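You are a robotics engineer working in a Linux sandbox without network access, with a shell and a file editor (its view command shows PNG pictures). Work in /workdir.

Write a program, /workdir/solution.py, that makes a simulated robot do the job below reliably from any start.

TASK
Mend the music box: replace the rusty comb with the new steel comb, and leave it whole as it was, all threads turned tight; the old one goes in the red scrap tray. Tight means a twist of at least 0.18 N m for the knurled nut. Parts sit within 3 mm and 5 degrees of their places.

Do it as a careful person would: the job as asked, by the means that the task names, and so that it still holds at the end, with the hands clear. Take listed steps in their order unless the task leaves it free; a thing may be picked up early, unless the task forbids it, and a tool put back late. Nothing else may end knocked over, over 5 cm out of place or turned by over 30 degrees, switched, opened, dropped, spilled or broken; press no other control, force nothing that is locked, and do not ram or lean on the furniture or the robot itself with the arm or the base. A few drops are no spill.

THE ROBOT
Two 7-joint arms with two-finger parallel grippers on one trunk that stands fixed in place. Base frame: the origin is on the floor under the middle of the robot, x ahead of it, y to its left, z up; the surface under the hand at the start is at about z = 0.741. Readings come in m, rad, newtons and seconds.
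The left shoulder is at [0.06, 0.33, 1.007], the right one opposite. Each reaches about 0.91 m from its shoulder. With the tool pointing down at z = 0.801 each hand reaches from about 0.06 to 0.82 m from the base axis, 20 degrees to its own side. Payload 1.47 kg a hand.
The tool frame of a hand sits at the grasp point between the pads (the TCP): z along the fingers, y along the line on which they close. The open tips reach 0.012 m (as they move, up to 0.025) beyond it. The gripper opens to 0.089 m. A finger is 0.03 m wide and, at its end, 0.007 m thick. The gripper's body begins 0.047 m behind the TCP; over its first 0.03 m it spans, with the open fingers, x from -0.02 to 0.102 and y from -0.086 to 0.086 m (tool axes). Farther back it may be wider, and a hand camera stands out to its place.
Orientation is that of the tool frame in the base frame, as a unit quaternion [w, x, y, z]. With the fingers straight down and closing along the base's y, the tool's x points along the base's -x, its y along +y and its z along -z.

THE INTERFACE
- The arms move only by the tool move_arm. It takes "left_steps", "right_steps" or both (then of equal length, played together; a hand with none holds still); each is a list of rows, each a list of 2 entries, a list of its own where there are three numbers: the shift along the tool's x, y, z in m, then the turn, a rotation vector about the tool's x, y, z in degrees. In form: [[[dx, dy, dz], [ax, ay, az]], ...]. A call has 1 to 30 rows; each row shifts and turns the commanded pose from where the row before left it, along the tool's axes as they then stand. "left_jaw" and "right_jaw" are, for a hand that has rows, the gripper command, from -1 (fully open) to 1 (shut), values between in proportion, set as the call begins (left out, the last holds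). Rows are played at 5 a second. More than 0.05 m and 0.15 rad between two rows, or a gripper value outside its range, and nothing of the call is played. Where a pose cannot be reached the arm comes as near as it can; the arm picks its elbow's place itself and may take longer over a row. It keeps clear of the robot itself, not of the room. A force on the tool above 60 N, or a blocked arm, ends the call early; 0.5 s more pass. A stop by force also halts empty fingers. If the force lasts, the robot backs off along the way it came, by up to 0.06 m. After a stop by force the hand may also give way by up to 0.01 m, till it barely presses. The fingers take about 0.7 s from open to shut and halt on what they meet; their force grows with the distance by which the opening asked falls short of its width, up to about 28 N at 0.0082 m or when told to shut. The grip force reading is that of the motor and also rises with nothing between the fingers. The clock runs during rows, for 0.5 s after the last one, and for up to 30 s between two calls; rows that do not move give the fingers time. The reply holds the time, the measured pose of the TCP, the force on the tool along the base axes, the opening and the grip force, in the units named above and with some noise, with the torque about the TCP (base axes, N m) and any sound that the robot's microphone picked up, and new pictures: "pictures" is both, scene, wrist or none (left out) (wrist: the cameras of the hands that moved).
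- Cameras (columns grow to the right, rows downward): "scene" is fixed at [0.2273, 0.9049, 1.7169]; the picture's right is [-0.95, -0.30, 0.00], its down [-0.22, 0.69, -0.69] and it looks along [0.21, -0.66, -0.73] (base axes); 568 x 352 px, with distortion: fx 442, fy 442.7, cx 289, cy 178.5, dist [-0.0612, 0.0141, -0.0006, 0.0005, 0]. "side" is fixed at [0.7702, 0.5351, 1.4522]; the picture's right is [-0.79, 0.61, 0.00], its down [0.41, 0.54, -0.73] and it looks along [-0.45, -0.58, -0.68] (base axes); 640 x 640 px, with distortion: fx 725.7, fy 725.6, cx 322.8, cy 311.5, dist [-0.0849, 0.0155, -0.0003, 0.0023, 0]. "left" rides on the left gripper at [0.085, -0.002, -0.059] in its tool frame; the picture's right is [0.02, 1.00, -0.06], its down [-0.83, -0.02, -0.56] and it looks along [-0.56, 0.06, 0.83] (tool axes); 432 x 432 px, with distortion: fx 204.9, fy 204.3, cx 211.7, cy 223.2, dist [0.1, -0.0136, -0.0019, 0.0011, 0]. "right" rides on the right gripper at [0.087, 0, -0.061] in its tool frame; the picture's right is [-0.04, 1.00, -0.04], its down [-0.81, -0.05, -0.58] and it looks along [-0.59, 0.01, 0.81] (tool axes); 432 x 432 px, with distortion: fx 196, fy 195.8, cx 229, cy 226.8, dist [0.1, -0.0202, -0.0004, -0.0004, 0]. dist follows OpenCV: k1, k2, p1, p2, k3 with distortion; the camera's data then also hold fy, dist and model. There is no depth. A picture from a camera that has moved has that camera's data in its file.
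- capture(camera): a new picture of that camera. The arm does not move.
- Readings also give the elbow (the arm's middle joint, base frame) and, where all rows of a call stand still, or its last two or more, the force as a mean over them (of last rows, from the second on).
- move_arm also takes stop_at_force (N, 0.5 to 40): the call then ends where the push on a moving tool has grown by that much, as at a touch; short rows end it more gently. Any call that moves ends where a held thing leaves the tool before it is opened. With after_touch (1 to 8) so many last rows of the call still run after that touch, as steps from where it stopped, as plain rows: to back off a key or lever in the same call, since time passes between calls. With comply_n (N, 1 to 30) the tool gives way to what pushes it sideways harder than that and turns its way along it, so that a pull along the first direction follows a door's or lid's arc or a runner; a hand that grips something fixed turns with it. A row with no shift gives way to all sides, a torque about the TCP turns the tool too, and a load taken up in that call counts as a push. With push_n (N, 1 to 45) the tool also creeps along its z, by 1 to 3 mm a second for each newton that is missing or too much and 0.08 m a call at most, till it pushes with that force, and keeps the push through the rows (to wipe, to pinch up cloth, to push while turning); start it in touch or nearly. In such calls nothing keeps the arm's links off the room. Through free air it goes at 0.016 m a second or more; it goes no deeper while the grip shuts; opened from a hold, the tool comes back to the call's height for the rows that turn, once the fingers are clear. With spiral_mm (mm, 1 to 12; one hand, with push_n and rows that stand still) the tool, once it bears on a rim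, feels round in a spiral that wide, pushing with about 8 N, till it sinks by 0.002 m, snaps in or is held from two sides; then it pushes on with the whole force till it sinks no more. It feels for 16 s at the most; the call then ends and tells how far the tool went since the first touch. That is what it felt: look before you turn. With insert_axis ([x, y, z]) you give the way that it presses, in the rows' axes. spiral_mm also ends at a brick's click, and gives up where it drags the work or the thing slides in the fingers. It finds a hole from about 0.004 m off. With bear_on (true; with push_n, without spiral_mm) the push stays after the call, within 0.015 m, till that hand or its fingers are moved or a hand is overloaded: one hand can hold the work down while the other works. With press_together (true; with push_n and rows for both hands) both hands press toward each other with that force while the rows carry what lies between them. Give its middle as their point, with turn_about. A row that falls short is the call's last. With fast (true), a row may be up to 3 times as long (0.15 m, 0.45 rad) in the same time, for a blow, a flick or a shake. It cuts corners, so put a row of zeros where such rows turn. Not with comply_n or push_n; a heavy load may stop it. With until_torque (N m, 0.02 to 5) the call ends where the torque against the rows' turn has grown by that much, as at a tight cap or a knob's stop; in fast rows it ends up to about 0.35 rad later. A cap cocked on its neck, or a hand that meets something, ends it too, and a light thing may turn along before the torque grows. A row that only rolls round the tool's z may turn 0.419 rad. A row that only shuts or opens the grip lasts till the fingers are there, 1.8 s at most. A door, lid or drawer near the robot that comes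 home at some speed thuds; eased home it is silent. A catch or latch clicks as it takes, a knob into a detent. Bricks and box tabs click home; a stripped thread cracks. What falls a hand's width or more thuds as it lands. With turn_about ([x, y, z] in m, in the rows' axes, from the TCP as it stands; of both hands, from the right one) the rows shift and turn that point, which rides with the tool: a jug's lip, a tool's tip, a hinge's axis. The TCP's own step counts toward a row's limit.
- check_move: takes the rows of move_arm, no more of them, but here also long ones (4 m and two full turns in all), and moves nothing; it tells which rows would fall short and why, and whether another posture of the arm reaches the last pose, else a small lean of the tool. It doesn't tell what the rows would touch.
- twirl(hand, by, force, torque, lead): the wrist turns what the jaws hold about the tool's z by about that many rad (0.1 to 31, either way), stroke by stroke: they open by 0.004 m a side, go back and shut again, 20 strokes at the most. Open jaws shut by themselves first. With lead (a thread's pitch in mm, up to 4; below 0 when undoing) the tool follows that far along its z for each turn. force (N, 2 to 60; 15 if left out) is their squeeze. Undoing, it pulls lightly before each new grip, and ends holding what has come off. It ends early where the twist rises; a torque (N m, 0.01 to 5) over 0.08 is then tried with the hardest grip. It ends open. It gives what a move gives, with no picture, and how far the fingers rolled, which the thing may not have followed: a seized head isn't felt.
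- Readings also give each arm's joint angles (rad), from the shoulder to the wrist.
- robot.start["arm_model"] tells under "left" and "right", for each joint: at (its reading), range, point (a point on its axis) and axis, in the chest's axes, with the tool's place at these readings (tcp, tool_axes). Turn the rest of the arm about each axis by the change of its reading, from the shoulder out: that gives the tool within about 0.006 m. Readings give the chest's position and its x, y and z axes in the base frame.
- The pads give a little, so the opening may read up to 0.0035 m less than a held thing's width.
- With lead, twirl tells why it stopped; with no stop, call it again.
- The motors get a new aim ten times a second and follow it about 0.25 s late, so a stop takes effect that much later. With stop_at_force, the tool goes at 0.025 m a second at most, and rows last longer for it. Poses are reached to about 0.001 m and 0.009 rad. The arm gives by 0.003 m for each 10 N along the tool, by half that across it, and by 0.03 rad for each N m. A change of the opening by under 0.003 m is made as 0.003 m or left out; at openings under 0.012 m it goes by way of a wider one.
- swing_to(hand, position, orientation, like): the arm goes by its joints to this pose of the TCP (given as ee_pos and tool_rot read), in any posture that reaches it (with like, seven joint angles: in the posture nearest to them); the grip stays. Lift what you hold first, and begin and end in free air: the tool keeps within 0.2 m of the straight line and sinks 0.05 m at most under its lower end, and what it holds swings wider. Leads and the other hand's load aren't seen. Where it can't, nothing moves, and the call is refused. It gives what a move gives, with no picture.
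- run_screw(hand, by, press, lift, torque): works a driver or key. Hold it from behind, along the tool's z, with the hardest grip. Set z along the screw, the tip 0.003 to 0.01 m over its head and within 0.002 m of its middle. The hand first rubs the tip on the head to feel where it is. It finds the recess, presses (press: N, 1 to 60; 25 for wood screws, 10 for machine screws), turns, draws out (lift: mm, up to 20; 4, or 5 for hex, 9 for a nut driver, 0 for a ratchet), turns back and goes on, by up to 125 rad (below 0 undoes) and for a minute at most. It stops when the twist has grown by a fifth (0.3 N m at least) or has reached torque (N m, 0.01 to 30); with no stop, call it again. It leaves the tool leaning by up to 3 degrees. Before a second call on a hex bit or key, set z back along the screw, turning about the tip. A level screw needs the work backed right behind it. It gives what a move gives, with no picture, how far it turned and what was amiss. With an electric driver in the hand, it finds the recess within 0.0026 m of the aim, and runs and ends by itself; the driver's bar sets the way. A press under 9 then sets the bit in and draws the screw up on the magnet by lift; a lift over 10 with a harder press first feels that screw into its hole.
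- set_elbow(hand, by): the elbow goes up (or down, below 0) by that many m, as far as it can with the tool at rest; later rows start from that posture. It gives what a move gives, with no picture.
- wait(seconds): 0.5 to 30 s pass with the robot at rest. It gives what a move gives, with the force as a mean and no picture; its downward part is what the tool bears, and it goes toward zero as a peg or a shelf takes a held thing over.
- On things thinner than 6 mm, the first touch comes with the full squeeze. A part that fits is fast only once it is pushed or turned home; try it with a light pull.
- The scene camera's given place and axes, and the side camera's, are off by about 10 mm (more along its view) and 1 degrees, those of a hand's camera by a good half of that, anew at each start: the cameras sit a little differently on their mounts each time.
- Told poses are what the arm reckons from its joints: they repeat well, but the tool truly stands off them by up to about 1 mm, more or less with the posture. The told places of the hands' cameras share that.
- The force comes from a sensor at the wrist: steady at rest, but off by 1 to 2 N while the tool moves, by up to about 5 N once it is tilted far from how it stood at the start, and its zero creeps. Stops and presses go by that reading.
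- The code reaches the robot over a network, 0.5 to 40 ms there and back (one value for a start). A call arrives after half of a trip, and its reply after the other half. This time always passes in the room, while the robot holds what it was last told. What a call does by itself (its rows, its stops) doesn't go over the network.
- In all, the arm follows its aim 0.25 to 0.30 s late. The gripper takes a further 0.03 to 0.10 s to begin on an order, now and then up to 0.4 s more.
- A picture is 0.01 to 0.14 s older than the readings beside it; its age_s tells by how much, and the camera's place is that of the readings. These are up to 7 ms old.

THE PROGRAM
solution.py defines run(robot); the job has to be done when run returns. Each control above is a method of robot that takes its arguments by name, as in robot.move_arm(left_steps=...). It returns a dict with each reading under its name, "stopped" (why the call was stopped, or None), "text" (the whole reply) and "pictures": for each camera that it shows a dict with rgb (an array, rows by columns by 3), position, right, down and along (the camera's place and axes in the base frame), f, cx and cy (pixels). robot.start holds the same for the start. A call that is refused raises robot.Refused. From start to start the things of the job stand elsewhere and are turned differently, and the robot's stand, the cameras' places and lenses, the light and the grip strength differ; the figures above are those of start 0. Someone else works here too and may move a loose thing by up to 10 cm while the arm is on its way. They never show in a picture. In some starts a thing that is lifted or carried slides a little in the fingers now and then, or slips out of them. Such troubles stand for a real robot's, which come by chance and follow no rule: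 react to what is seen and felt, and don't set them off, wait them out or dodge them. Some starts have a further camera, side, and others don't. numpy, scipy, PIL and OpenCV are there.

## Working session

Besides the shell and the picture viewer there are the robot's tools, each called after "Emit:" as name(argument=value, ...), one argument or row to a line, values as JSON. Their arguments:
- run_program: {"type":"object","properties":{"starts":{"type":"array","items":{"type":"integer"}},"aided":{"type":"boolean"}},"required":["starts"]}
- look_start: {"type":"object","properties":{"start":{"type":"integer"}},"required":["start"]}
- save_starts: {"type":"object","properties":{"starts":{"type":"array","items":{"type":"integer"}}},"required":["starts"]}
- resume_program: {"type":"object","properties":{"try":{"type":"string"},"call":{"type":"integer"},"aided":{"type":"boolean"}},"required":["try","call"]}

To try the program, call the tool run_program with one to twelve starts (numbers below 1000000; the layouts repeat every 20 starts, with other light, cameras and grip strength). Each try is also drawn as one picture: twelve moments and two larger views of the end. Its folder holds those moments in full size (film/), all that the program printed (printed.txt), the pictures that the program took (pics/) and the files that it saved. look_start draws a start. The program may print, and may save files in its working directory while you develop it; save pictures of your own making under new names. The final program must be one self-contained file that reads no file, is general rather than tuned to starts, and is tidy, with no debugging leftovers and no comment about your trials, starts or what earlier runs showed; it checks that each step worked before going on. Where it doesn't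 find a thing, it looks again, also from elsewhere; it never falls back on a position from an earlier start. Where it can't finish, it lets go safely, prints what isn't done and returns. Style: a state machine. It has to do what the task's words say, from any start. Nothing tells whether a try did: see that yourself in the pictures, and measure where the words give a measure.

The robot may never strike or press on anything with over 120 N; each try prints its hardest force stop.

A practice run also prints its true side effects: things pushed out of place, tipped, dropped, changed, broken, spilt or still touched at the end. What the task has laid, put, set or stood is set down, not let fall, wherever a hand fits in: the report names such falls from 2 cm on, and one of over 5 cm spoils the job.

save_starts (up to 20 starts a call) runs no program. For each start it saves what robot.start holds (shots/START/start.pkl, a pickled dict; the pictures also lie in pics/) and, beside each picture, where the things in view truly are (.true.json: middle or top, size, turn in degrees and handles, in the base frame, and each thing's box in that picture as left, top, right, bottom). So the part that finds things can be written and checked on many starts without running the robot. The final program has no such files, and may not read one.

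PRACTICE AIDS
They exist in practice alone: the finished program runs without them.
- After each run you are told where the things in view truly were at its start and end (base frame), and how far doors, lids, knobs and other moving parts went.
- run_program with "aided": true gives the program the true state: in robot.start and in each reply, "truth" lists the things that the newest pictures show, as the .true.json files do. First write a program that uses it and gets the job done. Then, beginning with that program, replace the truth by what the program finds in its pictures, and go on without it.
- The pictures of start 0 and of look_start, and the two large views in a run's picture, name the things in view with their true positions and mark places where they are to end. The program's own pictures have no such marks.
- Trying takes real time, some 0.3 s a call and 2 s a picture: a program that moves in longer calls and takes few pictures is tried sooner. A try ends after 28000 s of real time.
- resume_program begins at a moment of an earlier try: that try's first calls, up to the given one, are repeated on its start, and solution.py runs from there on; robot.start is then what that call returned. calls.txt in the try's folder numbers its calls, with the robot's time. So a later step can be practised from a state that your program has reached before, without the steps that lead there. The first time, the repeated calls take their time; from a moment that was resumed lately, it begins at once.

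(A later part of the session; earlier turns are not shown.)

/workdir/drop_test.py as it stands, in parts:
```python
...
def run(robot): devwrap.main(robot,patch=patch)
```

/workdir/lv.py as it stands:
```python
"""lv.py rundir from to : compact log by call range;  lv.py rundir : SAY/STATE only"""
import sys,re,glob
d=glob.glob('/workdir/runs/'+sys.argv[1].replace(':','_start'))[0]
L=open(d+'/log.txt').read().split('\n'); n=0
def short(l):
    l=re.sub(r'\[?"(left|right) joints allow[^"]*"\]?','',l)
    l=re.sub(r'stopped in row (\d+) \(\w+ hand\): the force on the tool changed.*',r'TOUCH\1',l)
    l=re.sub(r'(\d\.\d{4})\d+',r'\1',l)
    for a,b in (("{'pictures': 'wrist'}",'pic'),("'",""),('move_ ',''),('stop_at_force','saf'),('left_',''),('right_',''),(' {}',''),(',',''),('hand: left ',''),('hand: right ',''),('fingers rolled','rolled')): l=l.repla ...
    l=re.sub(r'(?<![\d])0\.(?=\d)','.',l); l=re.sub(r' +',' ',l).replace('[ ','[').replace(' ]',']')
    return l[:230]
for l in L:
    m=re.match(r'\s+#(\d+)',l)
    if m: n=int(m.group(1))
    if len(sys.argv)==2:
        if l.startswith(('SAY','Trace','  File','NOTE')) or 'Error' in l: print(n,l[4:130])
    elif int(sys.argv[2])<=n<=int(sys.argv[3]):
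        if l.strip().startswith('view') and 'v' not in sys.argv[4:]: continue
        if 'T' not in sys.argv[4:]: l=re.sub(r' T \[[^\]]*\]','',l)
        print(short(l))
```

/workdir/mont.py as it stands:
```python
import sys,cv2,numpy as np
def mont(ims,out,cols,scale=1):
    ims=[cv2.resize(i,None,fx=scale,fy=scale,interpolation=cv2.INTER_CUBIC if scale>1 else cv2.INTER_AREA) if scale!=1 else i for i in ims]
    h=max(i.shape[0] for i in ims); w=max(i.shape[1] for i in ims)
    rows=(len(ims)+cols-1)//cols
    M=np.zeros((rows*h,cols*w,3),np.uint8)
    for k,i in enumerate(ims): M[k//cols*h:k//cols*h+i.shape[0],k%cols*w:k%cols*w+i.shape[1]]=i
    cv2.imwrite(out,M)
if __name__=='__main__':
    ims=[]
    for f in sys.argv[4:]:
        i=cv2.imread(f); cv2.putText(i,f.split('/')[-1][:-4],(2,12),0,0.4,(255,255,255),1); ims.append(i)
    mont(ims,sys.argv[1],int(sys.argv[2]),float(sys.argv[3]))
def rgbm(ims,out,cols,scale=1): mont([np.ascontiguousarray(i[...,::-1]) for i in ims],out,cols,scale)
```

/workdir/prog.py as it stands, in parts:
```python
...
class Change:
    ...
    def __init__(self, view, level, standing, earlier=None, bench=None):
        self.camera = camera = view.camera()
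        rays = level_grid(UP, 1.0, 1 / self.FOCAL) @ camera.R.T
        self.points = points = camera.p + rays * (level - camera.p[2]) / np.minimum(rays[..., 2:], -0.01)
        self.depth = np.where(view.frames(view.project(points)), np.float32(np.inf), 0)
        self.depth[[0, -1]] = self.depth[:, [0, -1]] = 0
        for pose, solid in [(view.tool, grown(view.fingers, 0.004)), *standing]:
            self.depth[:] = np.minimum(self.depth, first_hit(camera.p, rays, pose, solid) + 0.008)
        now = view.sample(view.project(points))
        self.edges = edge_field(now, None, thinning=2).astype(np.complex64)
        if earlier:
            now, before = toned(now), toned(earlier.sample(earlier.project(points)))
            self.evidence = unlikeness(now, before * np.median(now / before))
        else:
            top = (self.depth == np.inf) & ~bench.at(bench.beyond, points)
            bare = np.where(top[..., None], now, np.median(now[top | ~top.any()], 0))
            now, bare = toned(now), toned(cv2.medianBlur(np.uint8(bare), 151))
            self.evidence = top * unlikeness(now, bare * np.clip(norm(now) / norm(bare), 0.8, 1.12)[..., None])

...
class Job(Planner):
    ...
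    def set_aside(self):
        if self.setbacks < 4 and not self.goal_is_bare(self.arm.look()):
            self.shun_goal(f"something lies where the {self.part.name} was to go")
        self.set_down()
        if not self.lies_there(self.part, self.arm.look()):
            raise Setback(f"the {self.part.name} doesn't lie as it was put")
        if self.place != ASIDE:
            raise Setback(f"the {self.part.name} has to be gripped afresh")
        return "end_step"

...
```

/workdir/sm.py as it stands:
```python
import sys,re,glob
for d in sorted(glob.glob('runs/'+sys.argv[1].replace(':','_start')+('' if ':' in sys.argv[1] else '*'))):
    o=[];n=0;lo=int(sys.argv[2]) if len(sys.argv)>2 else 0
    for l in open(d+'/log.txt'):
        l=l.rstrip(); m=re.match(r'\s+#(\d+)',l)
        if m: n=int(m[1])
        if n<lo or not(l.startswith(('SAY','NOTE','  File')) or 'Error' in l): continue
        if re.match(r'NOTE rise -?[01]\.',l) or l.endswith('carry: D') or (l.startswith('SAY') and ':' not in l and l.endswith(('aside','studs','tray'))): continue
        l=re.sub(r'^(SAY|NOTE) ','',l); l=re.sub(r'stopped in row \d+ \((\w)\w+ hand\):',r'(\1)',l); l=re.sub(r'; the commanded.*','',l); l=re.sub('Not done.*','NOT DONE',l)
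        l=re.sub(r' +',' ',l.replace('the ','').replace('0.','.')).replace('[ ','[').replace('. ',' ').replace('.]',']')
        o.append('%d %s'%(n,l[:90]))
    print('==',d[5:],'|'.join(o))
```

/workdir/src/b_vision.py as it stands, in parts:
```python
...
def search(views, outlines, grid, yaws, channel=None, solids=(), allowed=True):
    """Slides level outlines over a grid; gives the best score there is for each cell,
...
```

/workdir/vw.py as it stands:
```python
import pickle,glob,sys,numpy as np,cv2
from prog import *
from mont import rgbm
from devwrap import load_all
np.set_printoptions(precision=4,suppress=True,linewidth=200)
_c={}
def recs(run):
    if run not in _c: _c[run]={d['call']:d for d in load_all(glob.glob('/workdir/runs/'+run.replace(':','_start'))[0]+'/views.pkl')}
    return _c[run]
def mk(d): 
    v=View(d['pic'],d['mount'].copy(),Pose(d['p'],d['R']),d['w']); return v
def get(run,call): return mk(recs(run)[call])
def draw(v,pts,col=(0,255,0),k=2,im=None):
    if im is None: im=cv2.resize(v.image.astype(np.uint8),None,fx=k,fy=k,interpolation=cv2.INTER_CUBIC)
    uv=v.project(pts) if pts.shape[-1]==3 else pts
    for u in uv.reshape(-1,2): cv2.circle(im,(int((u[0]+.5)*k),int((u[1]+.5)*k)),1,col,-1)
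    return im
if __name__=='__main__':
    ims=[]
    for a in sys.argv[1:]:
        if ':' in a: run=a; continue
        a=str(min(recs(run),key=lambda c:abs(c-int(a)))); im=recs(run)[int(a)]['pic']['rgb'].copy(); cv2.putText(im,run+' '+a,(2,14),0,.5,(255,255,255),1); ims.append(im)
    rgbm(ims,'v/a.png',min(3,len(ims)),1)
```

Emit:
run_program(
  starts=[120,121,122,124,128,133,135],
  aided=true,
)

```text
start 120: the program ran to its end; ended at 1514 s after 459 calls; force stops 0; side effects: none; picture: runs/027_start120/film.png
truly, at the start (base frame, m): cylinder music box middle [0.435, 0.052, 0.787], turned -74.0 degrees; steel comb middle [0.318, 0.243, 0.747], turned -75.0 degrees; brass clamp bar middle [0.405, 0.044, 0.815], turned -74.0 degrees; knurled nut middle [0.395, 0.078, 0.829], turned 66.0 degrees; knurled nut middle [0.415, 0.009, 0.83], turned -101.0 degrees; rusty comb middle [0.421, 0.048, 0.803], turned -74.0 degrees; red scrap tray top [0.442, -0.266, 0.745], turned -87.0 degrees; red scrap tray middle [0.442, -0.266, 0.751], turned -87.0 degrees; leaflet middle [0.713, -0.015, 0.87], turned -103.0 degrees
truly, at the end (base frame, m): cylinder music box middle [0.435, 0.052, 0.787], turned -74.0 degrees; steel comb middle [0.318, 0.243, 0.747], turned -75.0 degrees; brass clamp bar middle [0.279, -0.014, 0.746], turned -79.0 degrees; knurled nut middle [0.413, 0.286, 0.749], turned 122.0 degrees; knurled nut middle [0.43, -0.145, 0.749], turned 94.0 degrees; rusty comb middle [0.452, -0.257, 0.761], turned -177.0 degrees; red scrap tray top [0.44, -0.267, 0.745], turned -87.0 degrees; red scrap tray middle [0.44, -0.267, 0.751], turned -87.0 degrees; grooved post middle [0.321, -0.787, 0.783], turned -91.0 degrees
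rusty comb into the tray, steel comb onto the studs, clamp b

start 121: the program ran to its end; ended at 1176 s after 350 calls; force stops 0; side effects: none; picture: runs/027_start121/film.png
truly, at the start (base frame, m): cylinder music box middle [0.357, 0.003, 0.785], turned -106.0 degrees; steel comb middle [0.541, 0.128, 0.748], turned 25.0 degrees; brass clamp bar middle [0.328, 0.011, 0.811], turned -106.0 degrees; knurled nut middle [0.338, 0.044, 0.826], turned 168.0 degrees; knurled nut middle [0.319, -0.021, 0.824], turned -106.0 degrees; rusty comb middle [0.344, 0.007, 0.801], turned -106.0 degrees; red scrap tray top [0.436, -0.254, 0.746], turned -98.0 degrees; red scrap tray middle [0.436, -0.254, 0.753], turned -98.0 degrees
truly, at the end (base frame, m): cylinder music box middle [0.353, 0.004, 0.785], turned -107.0 degrees; steel comb middle [0.541, 0.128, 0.748], turned 25.0 degrees; brass clamp bar middle [0.385, 0.244, 0.746], turned -78.0 degrees; knurled nut middle [0.46, 0.215, 0.75], turned -127.0 degrees; knurled nut middle [0.324, -0.235, 0.75], turned -51.0 degrees; rusty comb middle [0.365, -0.002, 0.784], turned -107.0 degrees; red scrap tray top [0.436, -0.254, 0.746], turned -98.0 degrees; red scrap tray middle [0.436, -0.254, 0.753], turned -98.0 degrees
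rusty comb into the tray, steel comb onto the studs, clamp b

start 122: the program ran to its end; ended at 1295 s after 372 calls; force stops 0; side effects: none; picture: runs/027_start122/film.png
truly, at the start (base frame, m): cylinder music box middle [0.547, -0.004, 0.789], turned -60.0 degrees; steel comb middle [0.526, 0.273, 0.753], turned 34.0 degrees; brass clamp bar middle [0.522, -0.018, 0.813], turned -60.0 degrees; knurled nut middle [0.507, 0.009, 0.825], turned 150.0 degrees; knurled nut middle [0.538, -0.046, 0.825], turned -60.0 degrees; rusty comb middle [0.536, -0.011, 0.803], turned -60.0 degrees; red scrap tray top [0.586, -0.297, 0.751], turned -71.0 degrees; red scrap tray middle [0.586, -0.297, 0.758], turned -71.0 degrees; leaflet middle [0.785, 0.054, 0.89], turned -82.0 degrees
truly, at the end (base frame, m): cylinder music box middle [0.547, -0.004, 0.789], turned -61.0 degrees; steel comb middle [0.526, 0.273, 0.753], turned 34.0 degrees; brass clamp bar middle [0.522, -0.018, 0.813], turned -61.0 degrees; knurled nut middle [0.445, 0.199, 0.755], turned -179.0 degrees; knurled nut middle [0.521, -0.06, 0.793], turned -41.0 degrees; rusty comb middle [0.535, -0.01, 0.803], turned -61.0 degrees; red scrap tray top [0.586, -0.297, 0.751], turned -71.0 degrees; red scrap tray middle [0.586, -0.297, 0.758], turned -71.0 degrees
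right nut aside, clamp bar aside, rusty comb into the tray,

start 124: the program ran to its end; ended at 2464 s after 929 calls; force stops 0; side effects: none; picture: runs/027_start124/film.png
truly, at the start (base frame, m): cylinder music box middle [0.395, 0.055, 0.782], turned -57.0 degrees; steel comb middle [0.409, 0.325, 0.743], turned 84.0 degrees; brass clamp bar middle [0.369, 0.038, 0.808], turned -57.0 degrees; knurled nut middle [0.35, 0.067, 0.822], turned -179.0 degrees; knurled nut middle [0.388, 0.008, 0.821], turned -57.0 degrees; rusty comb middle [0.383, 0.047, 0.798], turned -57.0 degrees; red scrap tray top [0.432, -0.21, 0.741], turned -104.0 degrees; leaflet middle [0.678, 0.174, 0.872], turned -94.0 degrees; red scrap tray middle [0.432, -0.21, 0.747], turned -104.0 degrees
truly, at the end (base frame, m): cylinder music box middle [0.395, 0.055, 0.782], turned -57.0 degrees; steel comb middle [0.409, 0.325, 0.743], turned 84.0 degrees; brass clamp bar middle [0.339, -0.161, 0.741], turned -104.0 degrees; knurled nut middle [0.535, -0.204, 0.745], turned 165.0 degrees; knurled nut middle [0.341, 0.277, 0.745], turned -6.0 degrees; rusty comb middle [0.383, 0.047, 0.798], turned -57.0 degrees; red scrap tray top [0.432, -0.21, 0.741], turned -104.0 degrees; red scrap tray middle [0.432, -0.21, 0.747], turned -104.0 degrees; grooved post middle [0.311, -0.726, 0.781], turned -134.0 degrees; grooved post middle [0.485, -0.69, 0.781], turned -138.0 degrees
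rusty comb into the tray, steel comb onto the studs, clamp b

start 128: the program ran to its end; ended at 1967 s after 631 calls; force stops 0; side effects: none; picture: runs/027_start128/film.png
truly, at the start (base frame, m): cylinder music box middle [0.417, 0.135, 0.793], turned -94.0 degrees; steel comb middle [0.592, 0.121, 0.754], turned 56.0 degrees; brass clamp bar middle [0.386, 0.137, 0.821], turned -94.0 degrees; knurled nut middle [0.388, 0.173, 0.834], turned -94.0 degrees; knurled nut middle [0.383, 0.102, 0.835], turned 70.0 degrees; rusty comb middle [0.403, 0.136, 0.81], turned -94.0 degrees; red scrap tray top [0.477, -0.158, 0.751], turned -106.0 degrees; red scrap tray middle [0.477, -0.158, 0.758], turned -106.0 degrees; leaflet middle [0.801, 0.075, 0.876], turned -91.0 degrees
truly, at the end (base frame, m): cylinder music box middle [0.42, 0.135, 0.793], turned -95.0 degrees; steel comb middle [0.001, 0.196, 0.052], turned 154.0 degrees; brass clamp bar middle [0.459, 0.365, 0.752], turned -94.0 degrees; knurled nut middle [0.371, -0.101, 0.756], turned -111.0 degrees; knurled nut middle [0.429, -0.279, 0.756], turned 149.0 degrees; rusty comb middle [0.482, -0.16, 0.758], turned -106.0 degrees; red scrap tray top [0.477, -0.158, 0.751], turned -106.0 degrees; grooved post middle [0.401, -0.716, 0.792], turned -88.0 degrees; grooved post middle [0.476, -0.714, 0.792], turned -93.0 degrees; red scrap tray middle [0.477, -0.158, 0.758], turned -106.0 degrees
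steel comb onto the studs, clamp bar onto the studs, left nu

start 133: the program ran to its end; ended at 1294 s after 413 calls; force stops 0; side effects: none; picture: runs/027_start133/film.png
truly, at the start (base frame, m): cylinder music box middle [0.503, 0.115, 0.775], turned -117.0 degrees; steel comb middle [0.632, 0.353, 0.737], turned -45.0 degrees; brass clamp bar middle [0.476, 0.129, 0.8], turned -117.0 degrees; knurled nut middle [0.491, 0.159, 0.814], turned -162.0 degrees; knurled nut middle [0.461, 0.099, 0.813], turned -7.0 degrees; rusty comb middle [0.49, 0.122, 0.79], turned -117.0 degrees; red scrap tray top [0.546, -0.217, 0.735], turned -101.0 degrees; red scrap tray middle [0.546, -0.217, 0.742], turned -101.0 degrees
truly, at the end (base frame, m): cylinder music box middle [0.502, 0.115, 0.775], turned -117.0 degrees; steel comb middle [0.632, 0.353, 0.737], turned -45.0 degrees; brass clamp bar middle [0.376, 0.017, 0.736], turned 150.0 degrees; knurled nut middle [0.401, -0.102, 0.739], turned 112.0 degrees; knurled nut middle [0.444, 0.362, 0.739], turned 151.0 degrees; rusty comb middle [0.491, 0.121, 0.79], turned -117.0 degrees; red scrap tray top [0.546, -0.217, 0.735], turned -101.0 degrees; red scrap tray middle [0.546, -0.217, 0.742], turned -101.0 degrees
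clamp bar aside, rusty comb into the tray, steel comb onto t

start 135: the program ran to its end; ended at 1248 s after 410 calls; force stops 0; side effects: none; picture: runs/027_start135/film.png
truly, at the start (base frame, m): cylinder music box middle [0.464, -0.072, 0.776], turned -114.0 degrees; steel comb middle [0.563, 0.163, 0.74], turned 88.0 degrees; brass clamp bar middle [0.438, -0.06, 0.8], turned -114.0 degrees; knurled nut middle [0.452, -0.031, 0.812], turned -114.0 degrees; knurled nut middle [0.425, -0.089, 0.813], turned 3.0 degrees; rusty comb middle [0.452, -0.066, 0.79], turned -114.0 degrees; red scrap tray top [0.424, -0.332, 0.738], turned -91.0 degrees; red scrap tray middle [0.424, -0.332, 0.745], turned -91.0 degrees; leaflet middle [0.758, -0.108, 0.877], turned -105.0 degrees
truly, at the end (base frame, m): cylinder music box middle [0.464, -0.071, 0.776], turned -114.0 degrees; steel comb middle [0.563, 0.163, 0.74], turned 88.0 degrees; brass clamp bar middle [0.438, -0.06, 0.8], turned -115.0 degrees; knurled nut middle [0.213, 0.078, 0.058], turned 179.0 degrees; knurled nut middle [0.425, -0.089, 0.813], turned 3.0 degrees; rusty comb middle [0.452, -0.066, 0.79], turned -114.0 degrees; red scrap tray top [0.424, -0.332, 0.738], turned -91.0 degrees; red scrap tray middle [0.424, -0.332, 0.745], turned -91.0 degrees
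left nut aside, right nut aside, clamp bar aside, rusty comb
```

```bash
cd /workdir && cat > sm2.py <<'E'
"""summary from the last drop on (or all with 'all'), hunt1 dropped, first N events"""
import sys,subprocess,re
n=int(sys.argv[2]) if len(sys.argv)>2 else 22
for l in subprocess.run(['python3','sm.py',sys.argv[1]],capture_output=True,text=True).stdout.splitlines():
    head,rest=re.match(r'== (\S+) ?(.*)',l).groups(); ev=[e.replace('has to be gripped afresh','regrip') for e in rest.split('|') if ' hunt1 ' not in e and ' hunt6 ' not in e or 'all6' in sys.argv and ' hunt6 ' in e]
    k=[i for i,e in enumerate(ev) if ' drop ' in e or 'left tool' in e]
    odd=[e for e in ev[:k[-1] if k else 0] if not re.search(r'hunt| drop |hand_over$|regrip|rise|push$',e)]
    print('==',head[4:],'drops',len(k),'earlier:','|'.join(odd)[:500],'\n   LAST:','|'.join(ev[k[-1] if k else 0:][:n]),'..',ev[-1])
E
python3 sm2.py 027 16 all6
```

```text
== start120 drops 4 earlier:  
   LAST: 289 drop rusty comb [-42 -35]|310 hunt6 [-89 -35 4] t0 c.92 e.45 off 2 t0|316 hunt12 [-89 -35 4] t0 c.71 e.44 off 2 t0|333 scrap: tray has been moved|342 scrap: tray has been moved|351 scrap: tray has been moved|360 scrap: tray has been moved|369 scrap: tray has been moved|378 scrap: tray has been moved|387 scrap: tray has been moved|396 scrap: tray has been moved|405 scrap: tray has been moved|415 scrap: tray has been moved|424 scrap: tray has been moved|433 scrap: tray has been moved|442 scrap: tray has been moved .. 451 NOT DONE
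== start121 drops 4 earlier:  
   LAST: 313 drop rusty comb [-5 -6]|334 hunt6 [11 -2 43] t5 c-.02 e.45 off 33 t0|340 hunt12 [11 -2 42] t0 c-.01 e.39 off 33 t0|346 hunt12 [10 -2 43] t5 c-.01 e.44 off 33 t0|346 push|346 rusty comb can't be reached|346 NOT DONE .. 346 NOT DONE
== start122 drops 2 earlier:  
   LAST: 194 drop right nut [-2 -18]|210 hunt6 [150 -110 19] t90 c.07 e.06 off 188 t90|216 hunt12 [-21 -37 46] t90 c.04 e.07 off 0 t90|243 search_table: right nut isn't in sight|263 hunt6 [-22 -37 45] t90 c.07 e.07 off 2 t90|269 hunt12 [-21 -37 46] t90 c.04 e.09 off 1 t90|275 hunt12 [-21 -37 46] t90 c.04 e.07 off 1 t90|302 search_table: right nut isn't in sight|322 hunt6 [227 40 64] t90 c.22 e.02 off 260 t90|328 hunt12 [-22 -37 45] t90 c.04 e.06 off 2 t90|340 hunt6 [-130 161 117] t90 c.07 e.06 off 211 t0|358 hunt6 [231 59 112] t61 c.09 e.08 off 275 t0|369 search_table: right nut isn't in sight|369 NOT DONE .. 369 NOT DONE
== start124 drops 3 earlier:  
   LAST: 252 drop clamp bar [-23 -5]|268 hunt6 [-24 -5 40] t0 c.42 e.40 off 2 t0|274 hunt12 [-23 -5 41] t177 c.22 e.40 off 2 t0|274 push|278 push: clamp bar had to be slid clear|294 hunt6 [-25 -66 40] t0 c.55 e.37 off 2 t0|300 hunt12 [-24 -66 40] t177 c.28 e.39 off 2 t0|351 locate: box has been moved|392 locate: box has been moved|433 locate: box has been moved|474 locate: box has been moved|515 locate: box has been moved|556 locate: box has been moved|597 locate: box has been moved|638 locate: box has been moved|679 locate: box has been moved .. 925 NOT DONE
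== start128 drops 6 earlier: 160 carry: (r) held thing left tool|346 push: clamp bar had to be slid clear 
   LAST: 495 drop steel comb [-57 16]|511 hunt6 [-359 -119 104] t90 c-.03 e.08 off 813 t0|517 hunt12 [-34 8 60] t85 c-.21 e.27 off 836 t0|540 search_table: steel comb isn't in sight|559 hunt6 [-352 -117 107] t90 c-.03 e.08 off 816 t0|565 hunt12 [-19 6 61] t79 c-.19 e.25 off 843 t0|584 search_table: steel comb isn't in sight|603 hunt6 [-356 124 72] t90 c-.02 e.07 off 775 t0|609 hunt12 [-33 -6 63] t86 c-.21 e.25 off 839 t0|628 search_table: steel comb isn't in sight|628 NOT DONE .. 628 NOT DONE
== start133 drops 3 earlier: 144 push: right nut had to be slid clear 
   LAST: 199 drop clamp bar [-3 -]|215 hunt6 [-81 2 7] t90 c.72 e.44 off 2 t90|221 hunt12 [-80 1 8] t89 c.67 e.43 off 0 t90|247 hand_over|254 hand_over: arm fell short of its aim|260 hand_over|265 hand_over: arm fell short of its aim|271 hand_over|276 hand_over: arm fell short of its aim|282 hand_over|287 hand_over: arm fell short of its aim|293 hand_over|298 hand_over: arm fell short of its aim|304 hand_over|309 hand_over: arm fell short of its aim|315 hand_over .. 397 NOT DONE
== start135 drops 1 earlier:  
   LAST: 82 drop left nut [ 32]|98 hunt6 [31 19 63] t90 c.31 e.11 off 2 t90|104 hunt12 [31 19 64] t90 c.15 e.11 off 1 t90|110 hunt12 [30 19 64] t90 c.15 e.10 off 1 t90|149 search_table: left nut isn't in sight|169 hunt6 [30 19 64] t90 c.31 e.11 off 2 t90|175 hunt12 [30 19 64] t90 c.16 e.11 off 2 t90|181 hunt12 [30 19 64] t90 c.15 e.11 off 2 t90|191 hunt6 [-162 123 120] t149 c.00 e.08 off 227 t90|205 search_table: arm fell short of its aim|228 hunt6 [30 19 63] t90 c.32 e.10 off 2 t90|234 hunt12 [30 19 64] t90 c.15 e.11 off 2 t90|240 hunt12 [30 19 63] t90 c.16 e.10 off 2 t90|260 search_table: arm fell short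 of its aim|283 hunt6 [30 19 64] t90 c.32 e.11 off 2 t90|289 hunt12 [31 19 64] t90 c.15 e.11 off 2 t90 .. 406 NOT DONE
```

```bash
cd /workdir && python3 lv.py 027:120 270 345 | grep -E "n1[0-9][0-9] h0|scrap|calib" | cut -c1-150; echo; python3 lv.py 027:124 325 395 | grep -E "fit|calib|STATE|SAY" | cut -c1-150; grep calib runs/027_start124/log.txt | head -12 | cut -c1-150
```

```text
 calib [.4038 .0444 .7412] 16.08 s 1.0597 e .82 h .00 [-.0026 0. -.0006 .0026 .0184 -.005 .004]
 fit [281] n126 h0 [.4399 -.2666 .7412] yaw 3.7 tilt .0 d [0. 0. 0.] e .84 h .00
 fit [283] n170 h0 [.404 .0437 .7412] yaw 16.4 tilt .0 d [.3 -.7 0.] e .85 h .00
 calib [.4039 .0446 .7412] 16.12 s 1.0597 e .84 h .00 [-.0026 0. -.0006 .0026 .0184 -.005 .004]
STATE scrap call 329 t 1107.1 [([.434 -.267 .784] 94.0 0)] grip [.2 -23.9 29.]
 fit [330] n126 h0 [.4426 -.2658 .7412] yaw 3.8 tilt .0 d [2.8 .8 0.] e .35 h .00
 fit [333] n128 h0 [.4391 -.2652 .7412] yaw 3.4 tilt .0 d [0. 0. 0.] e .79 h .00
SAY scrap: the tray has been moved
STATE scrap call 338 t 1135.9 [([.433 -.266 .786] 93.0 0)] grip [.3 -23.7 29.7]
 fit [339] n128 h0 [.4424 -.2652 .7412] yaw 4.8 tilt .0 d [3.3 -0. 0.] e .29 h .00
 fit [342] n126 h0 [.4398 -.2656 .7412] yaw 3.5 tilt .0 d [0. -0. 0.] e .81 h .00
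SAY scrap: the tray has been moved

 calib [.3689 .0383 .737] 32.52 s 1.0335 e .83 h .00 [.0045 -.0007 .0018 .0113 -.002 .0073 .0081]
 fit [337] n136 h0 [.4316 -.2109 .737] yaw -13.4 tilt .0 d [-0. -0. 0.] e .86 h .00
STATE locate call 337 t 1151.0 [([.383 .047 .798] -57.0 0)] grip [.1 12.1 25.6]
 fit [339] n170 h0 [.3692 .0369 .737] yaw 33.6 tilt .0 d [.3 -1.5 0.] e .85 h .00
 calib [.3692 .0371 .737] 33.63 s 1.0335 e .83 h .00 [.0051 -.0009 -.011 -.0056 -.0002 -.0125 .0057]
SAY locate: the box has been moved
STATE recover call 351 t 1179.1 [([.383 .047 .798] -57.0 0)] grip [.1 12.1 25.6]
STATE prepare call 355 t 1184.5 [([.383 .047 .798] -57.0 0)] grip [.1 12.1 25.6]
 calib [.3692 .0379 .737] 32.52 s 1.0335 e .83 h .00 [.0045 -.0007 .0018 .0113 -.002 .0073 .0081]
 fit [378] n134 h0 [.4316 -.211 .737] yaw -13.4 tilt .0 d [0. 0. 0.] e .86 h .00
STATE locate call 378 t 1241.6 [([.383 .047 .798] -57.0 0)] grip [.1 12.1 25.6]
 fit [380] n170 h0 [.3694 .0372 .737] yaw 33.6 tilt .0 d [.2 -.8 0.] e .85 h .00
 calib [.3692 .0371 .737] 33.60 s 1.0335 e .82 h .00 [.0051 -.0009 -.011 -.0056 -.0002 -.0125 .0057]
SAY locate: the box has been moved
STATE recover call 392 t 1269.9 [([.383 .047 .798] -57.0 0)] grip [.1 12.1 25.6]
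STATE calibrate call 4 t 4.2  grip None
      calib [0.3693 0.0382 0.7343] 32.72 s 1.0335 e 0.78 h 0.92 [ 0.0044 -0.002   0.0041  0.0113 -0.002   0.0073  0.0081]
      calib [0.3694 0.038  0.737 ] 32.66 s 1.0335 e 0.81 h 0.00 [ 0.0045 -0.0007  0.0018  0.0113 -0.002   0.0073  0.0081]
      calib [0.3693 0.0381 0.737 ] 32.63 s 1.0335 e 0.83 h 0.00 [ 0.0045 -0.0007  0.0018  0.0113 -0.002   0.0073  0.0081]
      calib [0.3693 0.0372 0.737 ] 33.77 s 1.0335 e 0.83 h 0.00 [ 0.0051 -0.0009 -0.011  -0.0056 -0.0002 -0.0125  0.0057]
      calib [0.3694 0.038  0.737 ] 32.65 s 1.0335 e 0.84 h 0.00 [ 0.0045 -0.0007  0.0018  0.0113 -0.002   0.0073  0.0081]
      calib [0.3693 0.038  0.737 ] 32.51 s 1.0335 e 0.72 h 0.00 [ 0.0045 -0.0007  0.0018  0.0113 -0.002   0.0073  0.0081]
      calib [0.3692 0.038  0.737 ] 32.54 s 1.0335 e 0.83 h 0.00 [ 0.0045 -0.0007  0.0018  0.0113 -0.002   0.0073  0.0081]
      calib [0.3691 0.038  0.737 ] 32.54 s 1.0335 e 0.43 h 0.00 [ 0.0045 -0.0007  0.0018  0.0113 -0.002   0.0073  0.0081]
      calib [0.3693 0.0381 0.737 ] 32.63 s 1.0335 e 0.48 h 0.00 [ 0.0045 -0.0007  0.0018  0.0113 -0.002   0.0073  0.0081]
      calib [0.3689 0.0383 0.737 ] 32.52 s 1.0335 e 0.83 h 0.00 [ 0.0045 -0.0007  0.0018  0.0113 -0.002   0.0073  0.0081]
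      calib [0.3692 0.0371 0.737 ] 33.63 s 1.0335 e 0.83 h 0.00 [ 0.0051 -0.0009 -0.011  -0.0056 -0.0002 -0.0125  0.0057]
```

```bash
cd /workdir && cat > pv.py <<'E'
"""pv.py scale run:start@call[-k] ... : nearest views at or before the call"""
from vw import *
import vw
ims=[]
for a in sys.argv[2:]:
    run,c=a.split('@'); n,k=(c.split('-')+['0'])[:2]
    R=recs(run); C=sorted(x for x in R if x<=int(n))[-1-int(k)]
    im=R[C]['pic']['rgb'].copy(); cv2.putText(im,'%s %d'%(run,C),(2,14),0,.5,(255,255,255),1); ims.append(im)
    if len(vw._c)>1: vw._c.clear()
rgbm(ims,'v/a.png',4,float(sys.argv[1]))
E
python3 pv.py .8 027:120@330 027:120@333 027:121@340-1 027:121@340 027:122@216-1 027:122@216 027:135@104-1 027:135@104; python3 lv.py 027:133 247 256 | cut -c1-260;  python3 lv.py 027:135 202 205 | cut -c1-260; python3 lv.py 027:121 308 315 | cut -c1-200
```

```text
 #247 840.3 l n6 {saf: 12} p [.4128 .2033 .7774] F [-.2 -.2 -2.2] w .0088 j [-.1 .1 .4 -1.4] 
STATE carry call 247 t 840.3 [([.405 .167 .755] -103.0 90)] grip [21.7 -37. 4.5]
NOTE hand_over
STATE hand_over call 247 t 840.3 [([.405 .167 .755] -103.0 90)] grip [21.7 -37. 4.5]
 #248 844.2 l n16 p [.4127 .2022 .9521] F [-.2 -.3 -2.0] w .0088 j [-.1 -.3 .4 -1.6] 
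 #249 850.9 l n30 p [.4121 .1118 .9518] F [.1 -.3 -1.7] w .0088 j [0. -.6 .6 -.1] 
 #250 857.5 l n30 p [.4115 .0211 .9514] F [.8 -.5 -1.4] w .0088 j [.1 -.3 .6 .3] 
 #251 858.8 l n4 p [.4116 .012 .9518] F [.6 -.3 -1.4] w .0088 j [.1 -.3 .6 .4] 
 #252 867.3 r n30 {jaw: .2801} p [.3196 -.2194 .971] F [-.1 .5 -.1] w .032 j [.8 -2. -1.1 1.5] 
 #253 868.8 r n19 p [.3207 -.2187 .9721] F [-.2 .4 -.1] w .032 j [.8 -2. -1.1 1.5] [right hand out of reach approached as far as the arm can: row 1 (row 1: joint 2 4 at its end (1 is at the shoulder); short by .007 m and .105 rad)
 #254 869.8 r n2 p [.3206 -.2185 .9722] F [-.2 .31 -.11] w .032 j [.8 -2. -1.1 1.5] 
SAY hand_over: the arm fell short of its aim
STATE recover call 254 t 869.8 [([.418 -.003 .912] 179.0 80)] grip [21.7 -37. 4.5]
 #255 871.1 r n3 {jaw: .0561} p [.3206 -.2185 .9721] F [-.19 .32 -.13] w .0416 j [.8 -2. -1.1 1.5] 
 #256 873.1 r n7 p [.2947 -.2454 1.0043] F [-.2 .6 -.3] w .0416 j [.6 -2. -.8 1.3] 
 #202 695.2 r n17 {jaw: -1.0} p [.6044 -.0694 .9361] F [-.2 -.1 .1] w .0887 j [.2 .5 .4 -1.7] 
 #203 695.9 r n1 pic p [.6039 -.0696 .9357] F [-.33 .26 .0] w .0887 j [.2 .5 .4 -1.7] 
 #204 699.5 r n16 {jaw: -1.0} p [.7153 -.1722 1.0128] F [-.6 .2 -.2] w .0887 j [.2 1. .3 -2.] [right hand out of reach approached as far as the arm can: row 13 (row 13: the arm is stretched; short by .005 m and .0 rad)]
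 #205 700.5 r n2 p [.7151 -.1721 1.0128] F [-.31 .21 .05] w .0887 j [.2 1. .3 -2.] 
SAY search_table: the arm fell short of its aim
STATE recover call 205 t 700.5 [([.474 -.055 .8] -46.0 90) ([.425 -.089 .813] 3.0 0)] grip [0. 0. 29.2]
 #308 1061.0 r n1 pic p [.3242 .0118 .8693] F [-.15 -.46 -.45] w .0321 j [.6 0. .3 -.4] 
 fit [308] n170 h0 [.3234 .0124 .7415] yaw -16.6 tilt .0 d [-.3 -.4 0.] e .86 h .00
STATE grasp call 308 t 1061.0 [([.34 .008 .801] -106.0 0)] grip [.4 0. 28.7]
 #309 1061.8 r n1 p [.324 .013 .8694] F [-.1 -.3 -.4] w .0321 j [.6 0. .3 -.4] 
 #310 1064.8 r n12 {saf: 5} p [.3242 .0125 .8254] F [-.1 -.5 -.3] w .0321 j [.6 .1 .3 -.3] 
 #311 1066.5 r n4 {jaw: 1.0} p [.3241 .0121 .8254] F [-.18 -.21 -.08] w .0181 j [.6 .1 .3 -.3] 
STATE lift call 311 t 1066.5 [([.34 .007 .801] -106.0 0)] grip [.6 -.6 30.3]
 #312 1070.5 r n17 {saf: 12} p [.3246 .0126 .876] F [-.3 -.2 -2.8] w .0181 j [.6 0. .3 -.4] 
STATE carry call 312 t 1070.5 [([.34 .008 .852] -106.0 0)] grip [.6 -.6 30.3]
 #313 1071.5 r n2 p [.3179 .0075 .8723] F [-.1 -.1 -2.6] w .0181 j [.6 -0. .3 -.4] 
NOTE drop rusty comb [-5. -6.]
 #314 1073.9 r n8 {jaw: .4556} p [.3179 .0075 .8723] F [-.14 -.32 -.56] w .0244 j [.6 -0. .3 -.4] 
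SAY carry: D
STATE recover call 314 t 1073.9 [([.365 -.002 .784] -107.0 0)] grip [.6 -.6 30.3]
 #315 1075.0 l n3 {jaw: -1.0} p [.3005 .4199 1.0403] F [.24 .07 -.09] w .0888 j [-.1 -.8 -.2 -2.4] 
```

View /workdir/v/a.png

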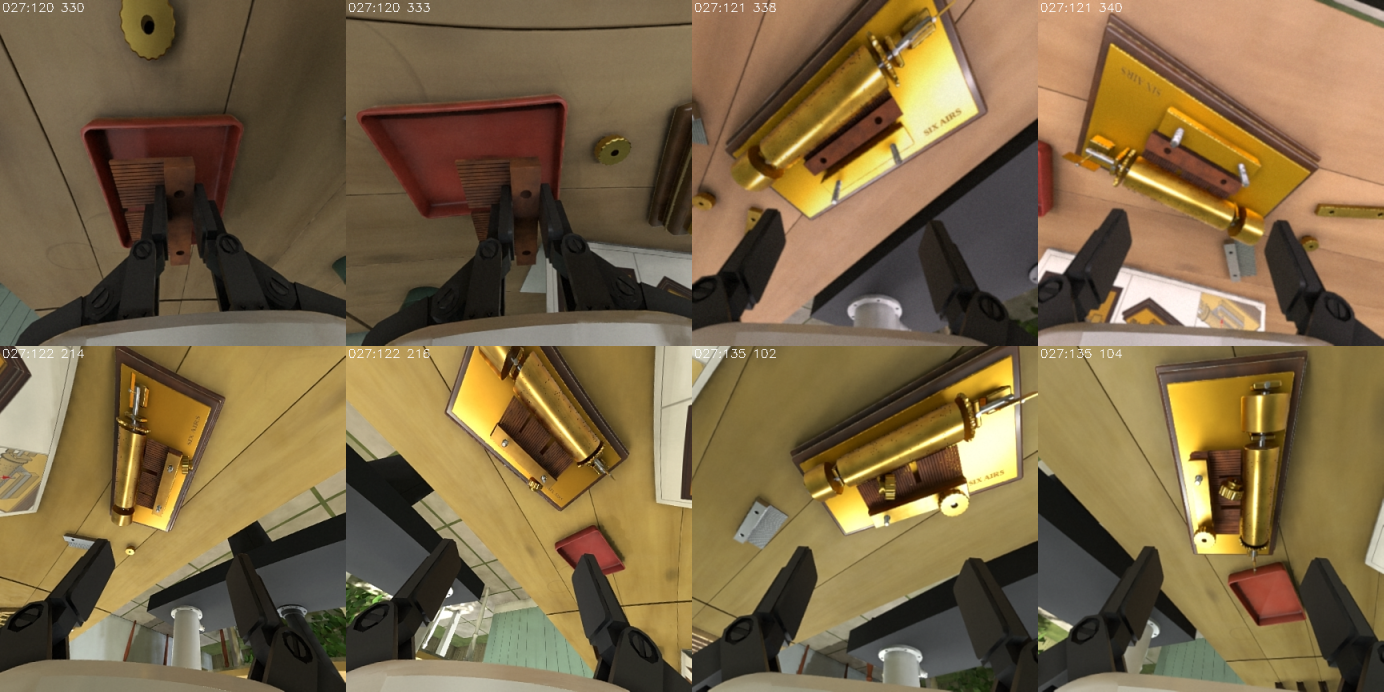

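```bash
cd /workdir && python3 sm.py 027:135 | sed -E 's/\|[0-9]+ hunt1 [^|]*//g' | cut -c700-1500; python3 lv.py 027:135 295 312 | cut -c1-200; python3 lv.py 027:128 156 161 | cut -c1-200
```

```text
90 c.15 e.11 off 2 t90|295 hunt12 [30 19 64] t90 c.15 e.10 off 2 t90|315 search_table: arm fell short of its aim|338 hunt6 [31 19 64] t90 c.31 e.10 off 1 t90|344 hunt12 [30 19 64] t90 c.16 e.11 off 2 t90|350 hunt12 [30 19 64] t90 c.15 e.09 off 2 t90|377 search_table: left nut isn't in sight|397 hunt6 [31 19 63] t90 c.31 e.11 off 2 t90|403 hunt12 [31 18 63] t90 c.16 e.11 off 2 t90|403 push|406 push: left nut had to be slid clear|406 NOT DONE
 #295 925.5 l n1 pic p [.4452 -.0432 .9363] F [-.92 -.77 -.99] w .0887 j [.8 .2 0. 1.8] 
NOTE hunt12 [30 19 64] t90 c.15 e.10 off 2 t90
STATE search_table call 295 t 925.5 [([.474 -.055 .8] -46.0 90) ([.425 -.089 .813] 3.0 0)] grip [0. 0. 29.2]
 #296 932.3 l n4 {jaw: -1.0} p [.4291 -.074 .9052] F [-.8 -.9 -1.0] w .0887 j [.8 .3 0. 1.9] 
 #297 933.0 l n1 pic p [.4291 -.0737 .9054] F [-.75 -.86 -.93] w .0887 j [.8 .3 0. 1.9] 
NOTE hunt1 [1 42 79] t93 c.00 e.32 off 41 t90
 #298 937.0 l n8 {jaw: -1.0} p [.4626 -.0788 .9553] F [-.8 -.7 -1.2] w .0887 j [.8 .4 -.1 2.5] 
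 #299 937.7 l n1 pic p [.4624 -.0787 .9551] F [-.73 -.63 -1.23] w .0887 j [.8 .4 -.1 2.5] 
NOTE hunt1 [-1 41 80] t99 c.00 e.28 off 42 t90
 #300 942.2 l n10 {jaw: -1.0} p [.3552 -.0804 .935] F [-.6 -1.1 -1.2] w .0887 j [.9 .1 0. 2.5] 
 #301 942.9 l n1 pic p [.3554 -.0802 .935] F [-.64 -1.1 -1.23] w .0887 j [.9 .1 0. 2.5] 
NOTE hunt1 [-183 -118 14] t68 c.00 e.35 off 211 t0
 #302 948.5 l n16 {jaw: -1.0} p [.4535 .0705 .9357] F [-1.1 -.7 -1.1] w .0887 j [.7 0. -.1 2.2] 
 #303 949.3 l n1 pic p [.4535 .0703 .9356] F [-1.24 -.75 -1.15] w .0887 j [.7 0. -.1 2.2] 
 fit [303] n28 h1 [.5721 .1229 .7351] yaw -.0 tilt .0 d [-.9 -.7 -.1] e .56 h .00
NOTE hunt1 [-17 220 80] t73 c.11 e.32 off 208 t90
 #304 953.0 l n7 p [.4538 .0699 .9852] F [-.7 -.7 -1.0] w .0887 j [.7 -0. -.1 2.2] 
 #305 959.7 l n30 p [.3359 .3393 1.024] F [-1.0 -.9 -.7] w .0887 j [.9 -1. -.6 -.8] 
 #306 962.3 l n10 p [.3007 .4205 1.0368] F [-1.0 -.8 -1.2] w .0887 j [1. -1.3 -.7 -1.7] 
 #307 964.0 set_e l n0 {by: .3} p [.3011 .4197 1.0353] F [-1.1 -1.1 -1.1] w .0887 j [-.1 -.8 -.2 -2.4] [left hand out of reach approached as far as the arm can: row 1]
 #308 969.4 r n24 {jaw: -1.0} p [.4833 -.2186 .9349] F [-.6 -.2 .0] w .0887 j [-.1 -.1 .4 -2.] 
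 #309 970.1 r n1 pic p [.4831 -.219 .9349] F [-.52 -.12 .05] w .0887 j [-.1 -.1 .4 -2.] 
NOTE hunt1 [150 -233 11] t106 c.15 e.28 off 258 t0
 #310 976.1 r n18 {jaw: -1.0} p [.6033 -.0706 .9346] F [-.4 -.2 .1] w .0887 j [.1 .5 .4 -1.7] 
 #311 976.9 r n1 pic p [.6031 -.0708 .9345] F [-.4 -.14 .1] w .0887 j [.1 .5 .4 -1.7] 
 #312 980.9 r n16 {jaw: -1.0} p [.7213 -.1922 1.005] F [-.6 -.1 .1] w .0887 j [.1 1. .3 -2.] 
 #156 580.4 r n1 p [.3376 -.1377 .8226] F [-.1 -.7 -.1] w .0413 j [1.5 -.3 -1.1 -1.9] 
 #157 583.3 r n12 {saf: 5} p [.329 -.1267 .7806] F [.0 -.8 -.3] w .0413 j [1.9 0. -1.3 -2.2] 
 #158 585.0 r n4 {jaw: 1.0} p [.3289 -.1267 .7806] F [-.18 -.73 -.09] w .0269 j [1.9 0. -1.3 -2.2] 
STATE lift call 158 t 585.0 [([.323 -.12 .761] -144.0 90) ([.383 .102 .835] 70.0 0)] grip [19.2 -0. 17.7]
 #159 586.8 r n6 {saf: 12} p [.3296 -.1267 .7962] F [-.3 -.6 -.5] w .0269 j [1.7 -.2 -1.2 -2.] 
STATE carry call 159 t 586.8 [([.324 -.119 .777] -144.0 90) ([.383 .102 .835] 70.0 0)] grip [19.2 -0. 17.7]
 #160 590.9 r n30 p [.3527 -.1162 .7993] F [-.2 -1.1 -.1] w .0 j [1.7 .2 -1.2 -1.2] stopped in row 13 (right hand): the held thing left the tool; the commanded pose is now the measured one 
SAY carry: stopped in row 13 (right hand): the held thing left the tool; the commanded pose is now the measured one
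STATE recover call 160 t 590.9 [([.355 -.084 .759] -96.0 49) ([.383 .102 .835] 70.0 0)] grip [19.2 -0. 17.7]
 #161 592.1 l n3 {jaw: -1.0} p [.3003 .4195 1.0475] F [.11 .51 .64] w .0885 j [-0. -.8 -.2 -2.4] 
```

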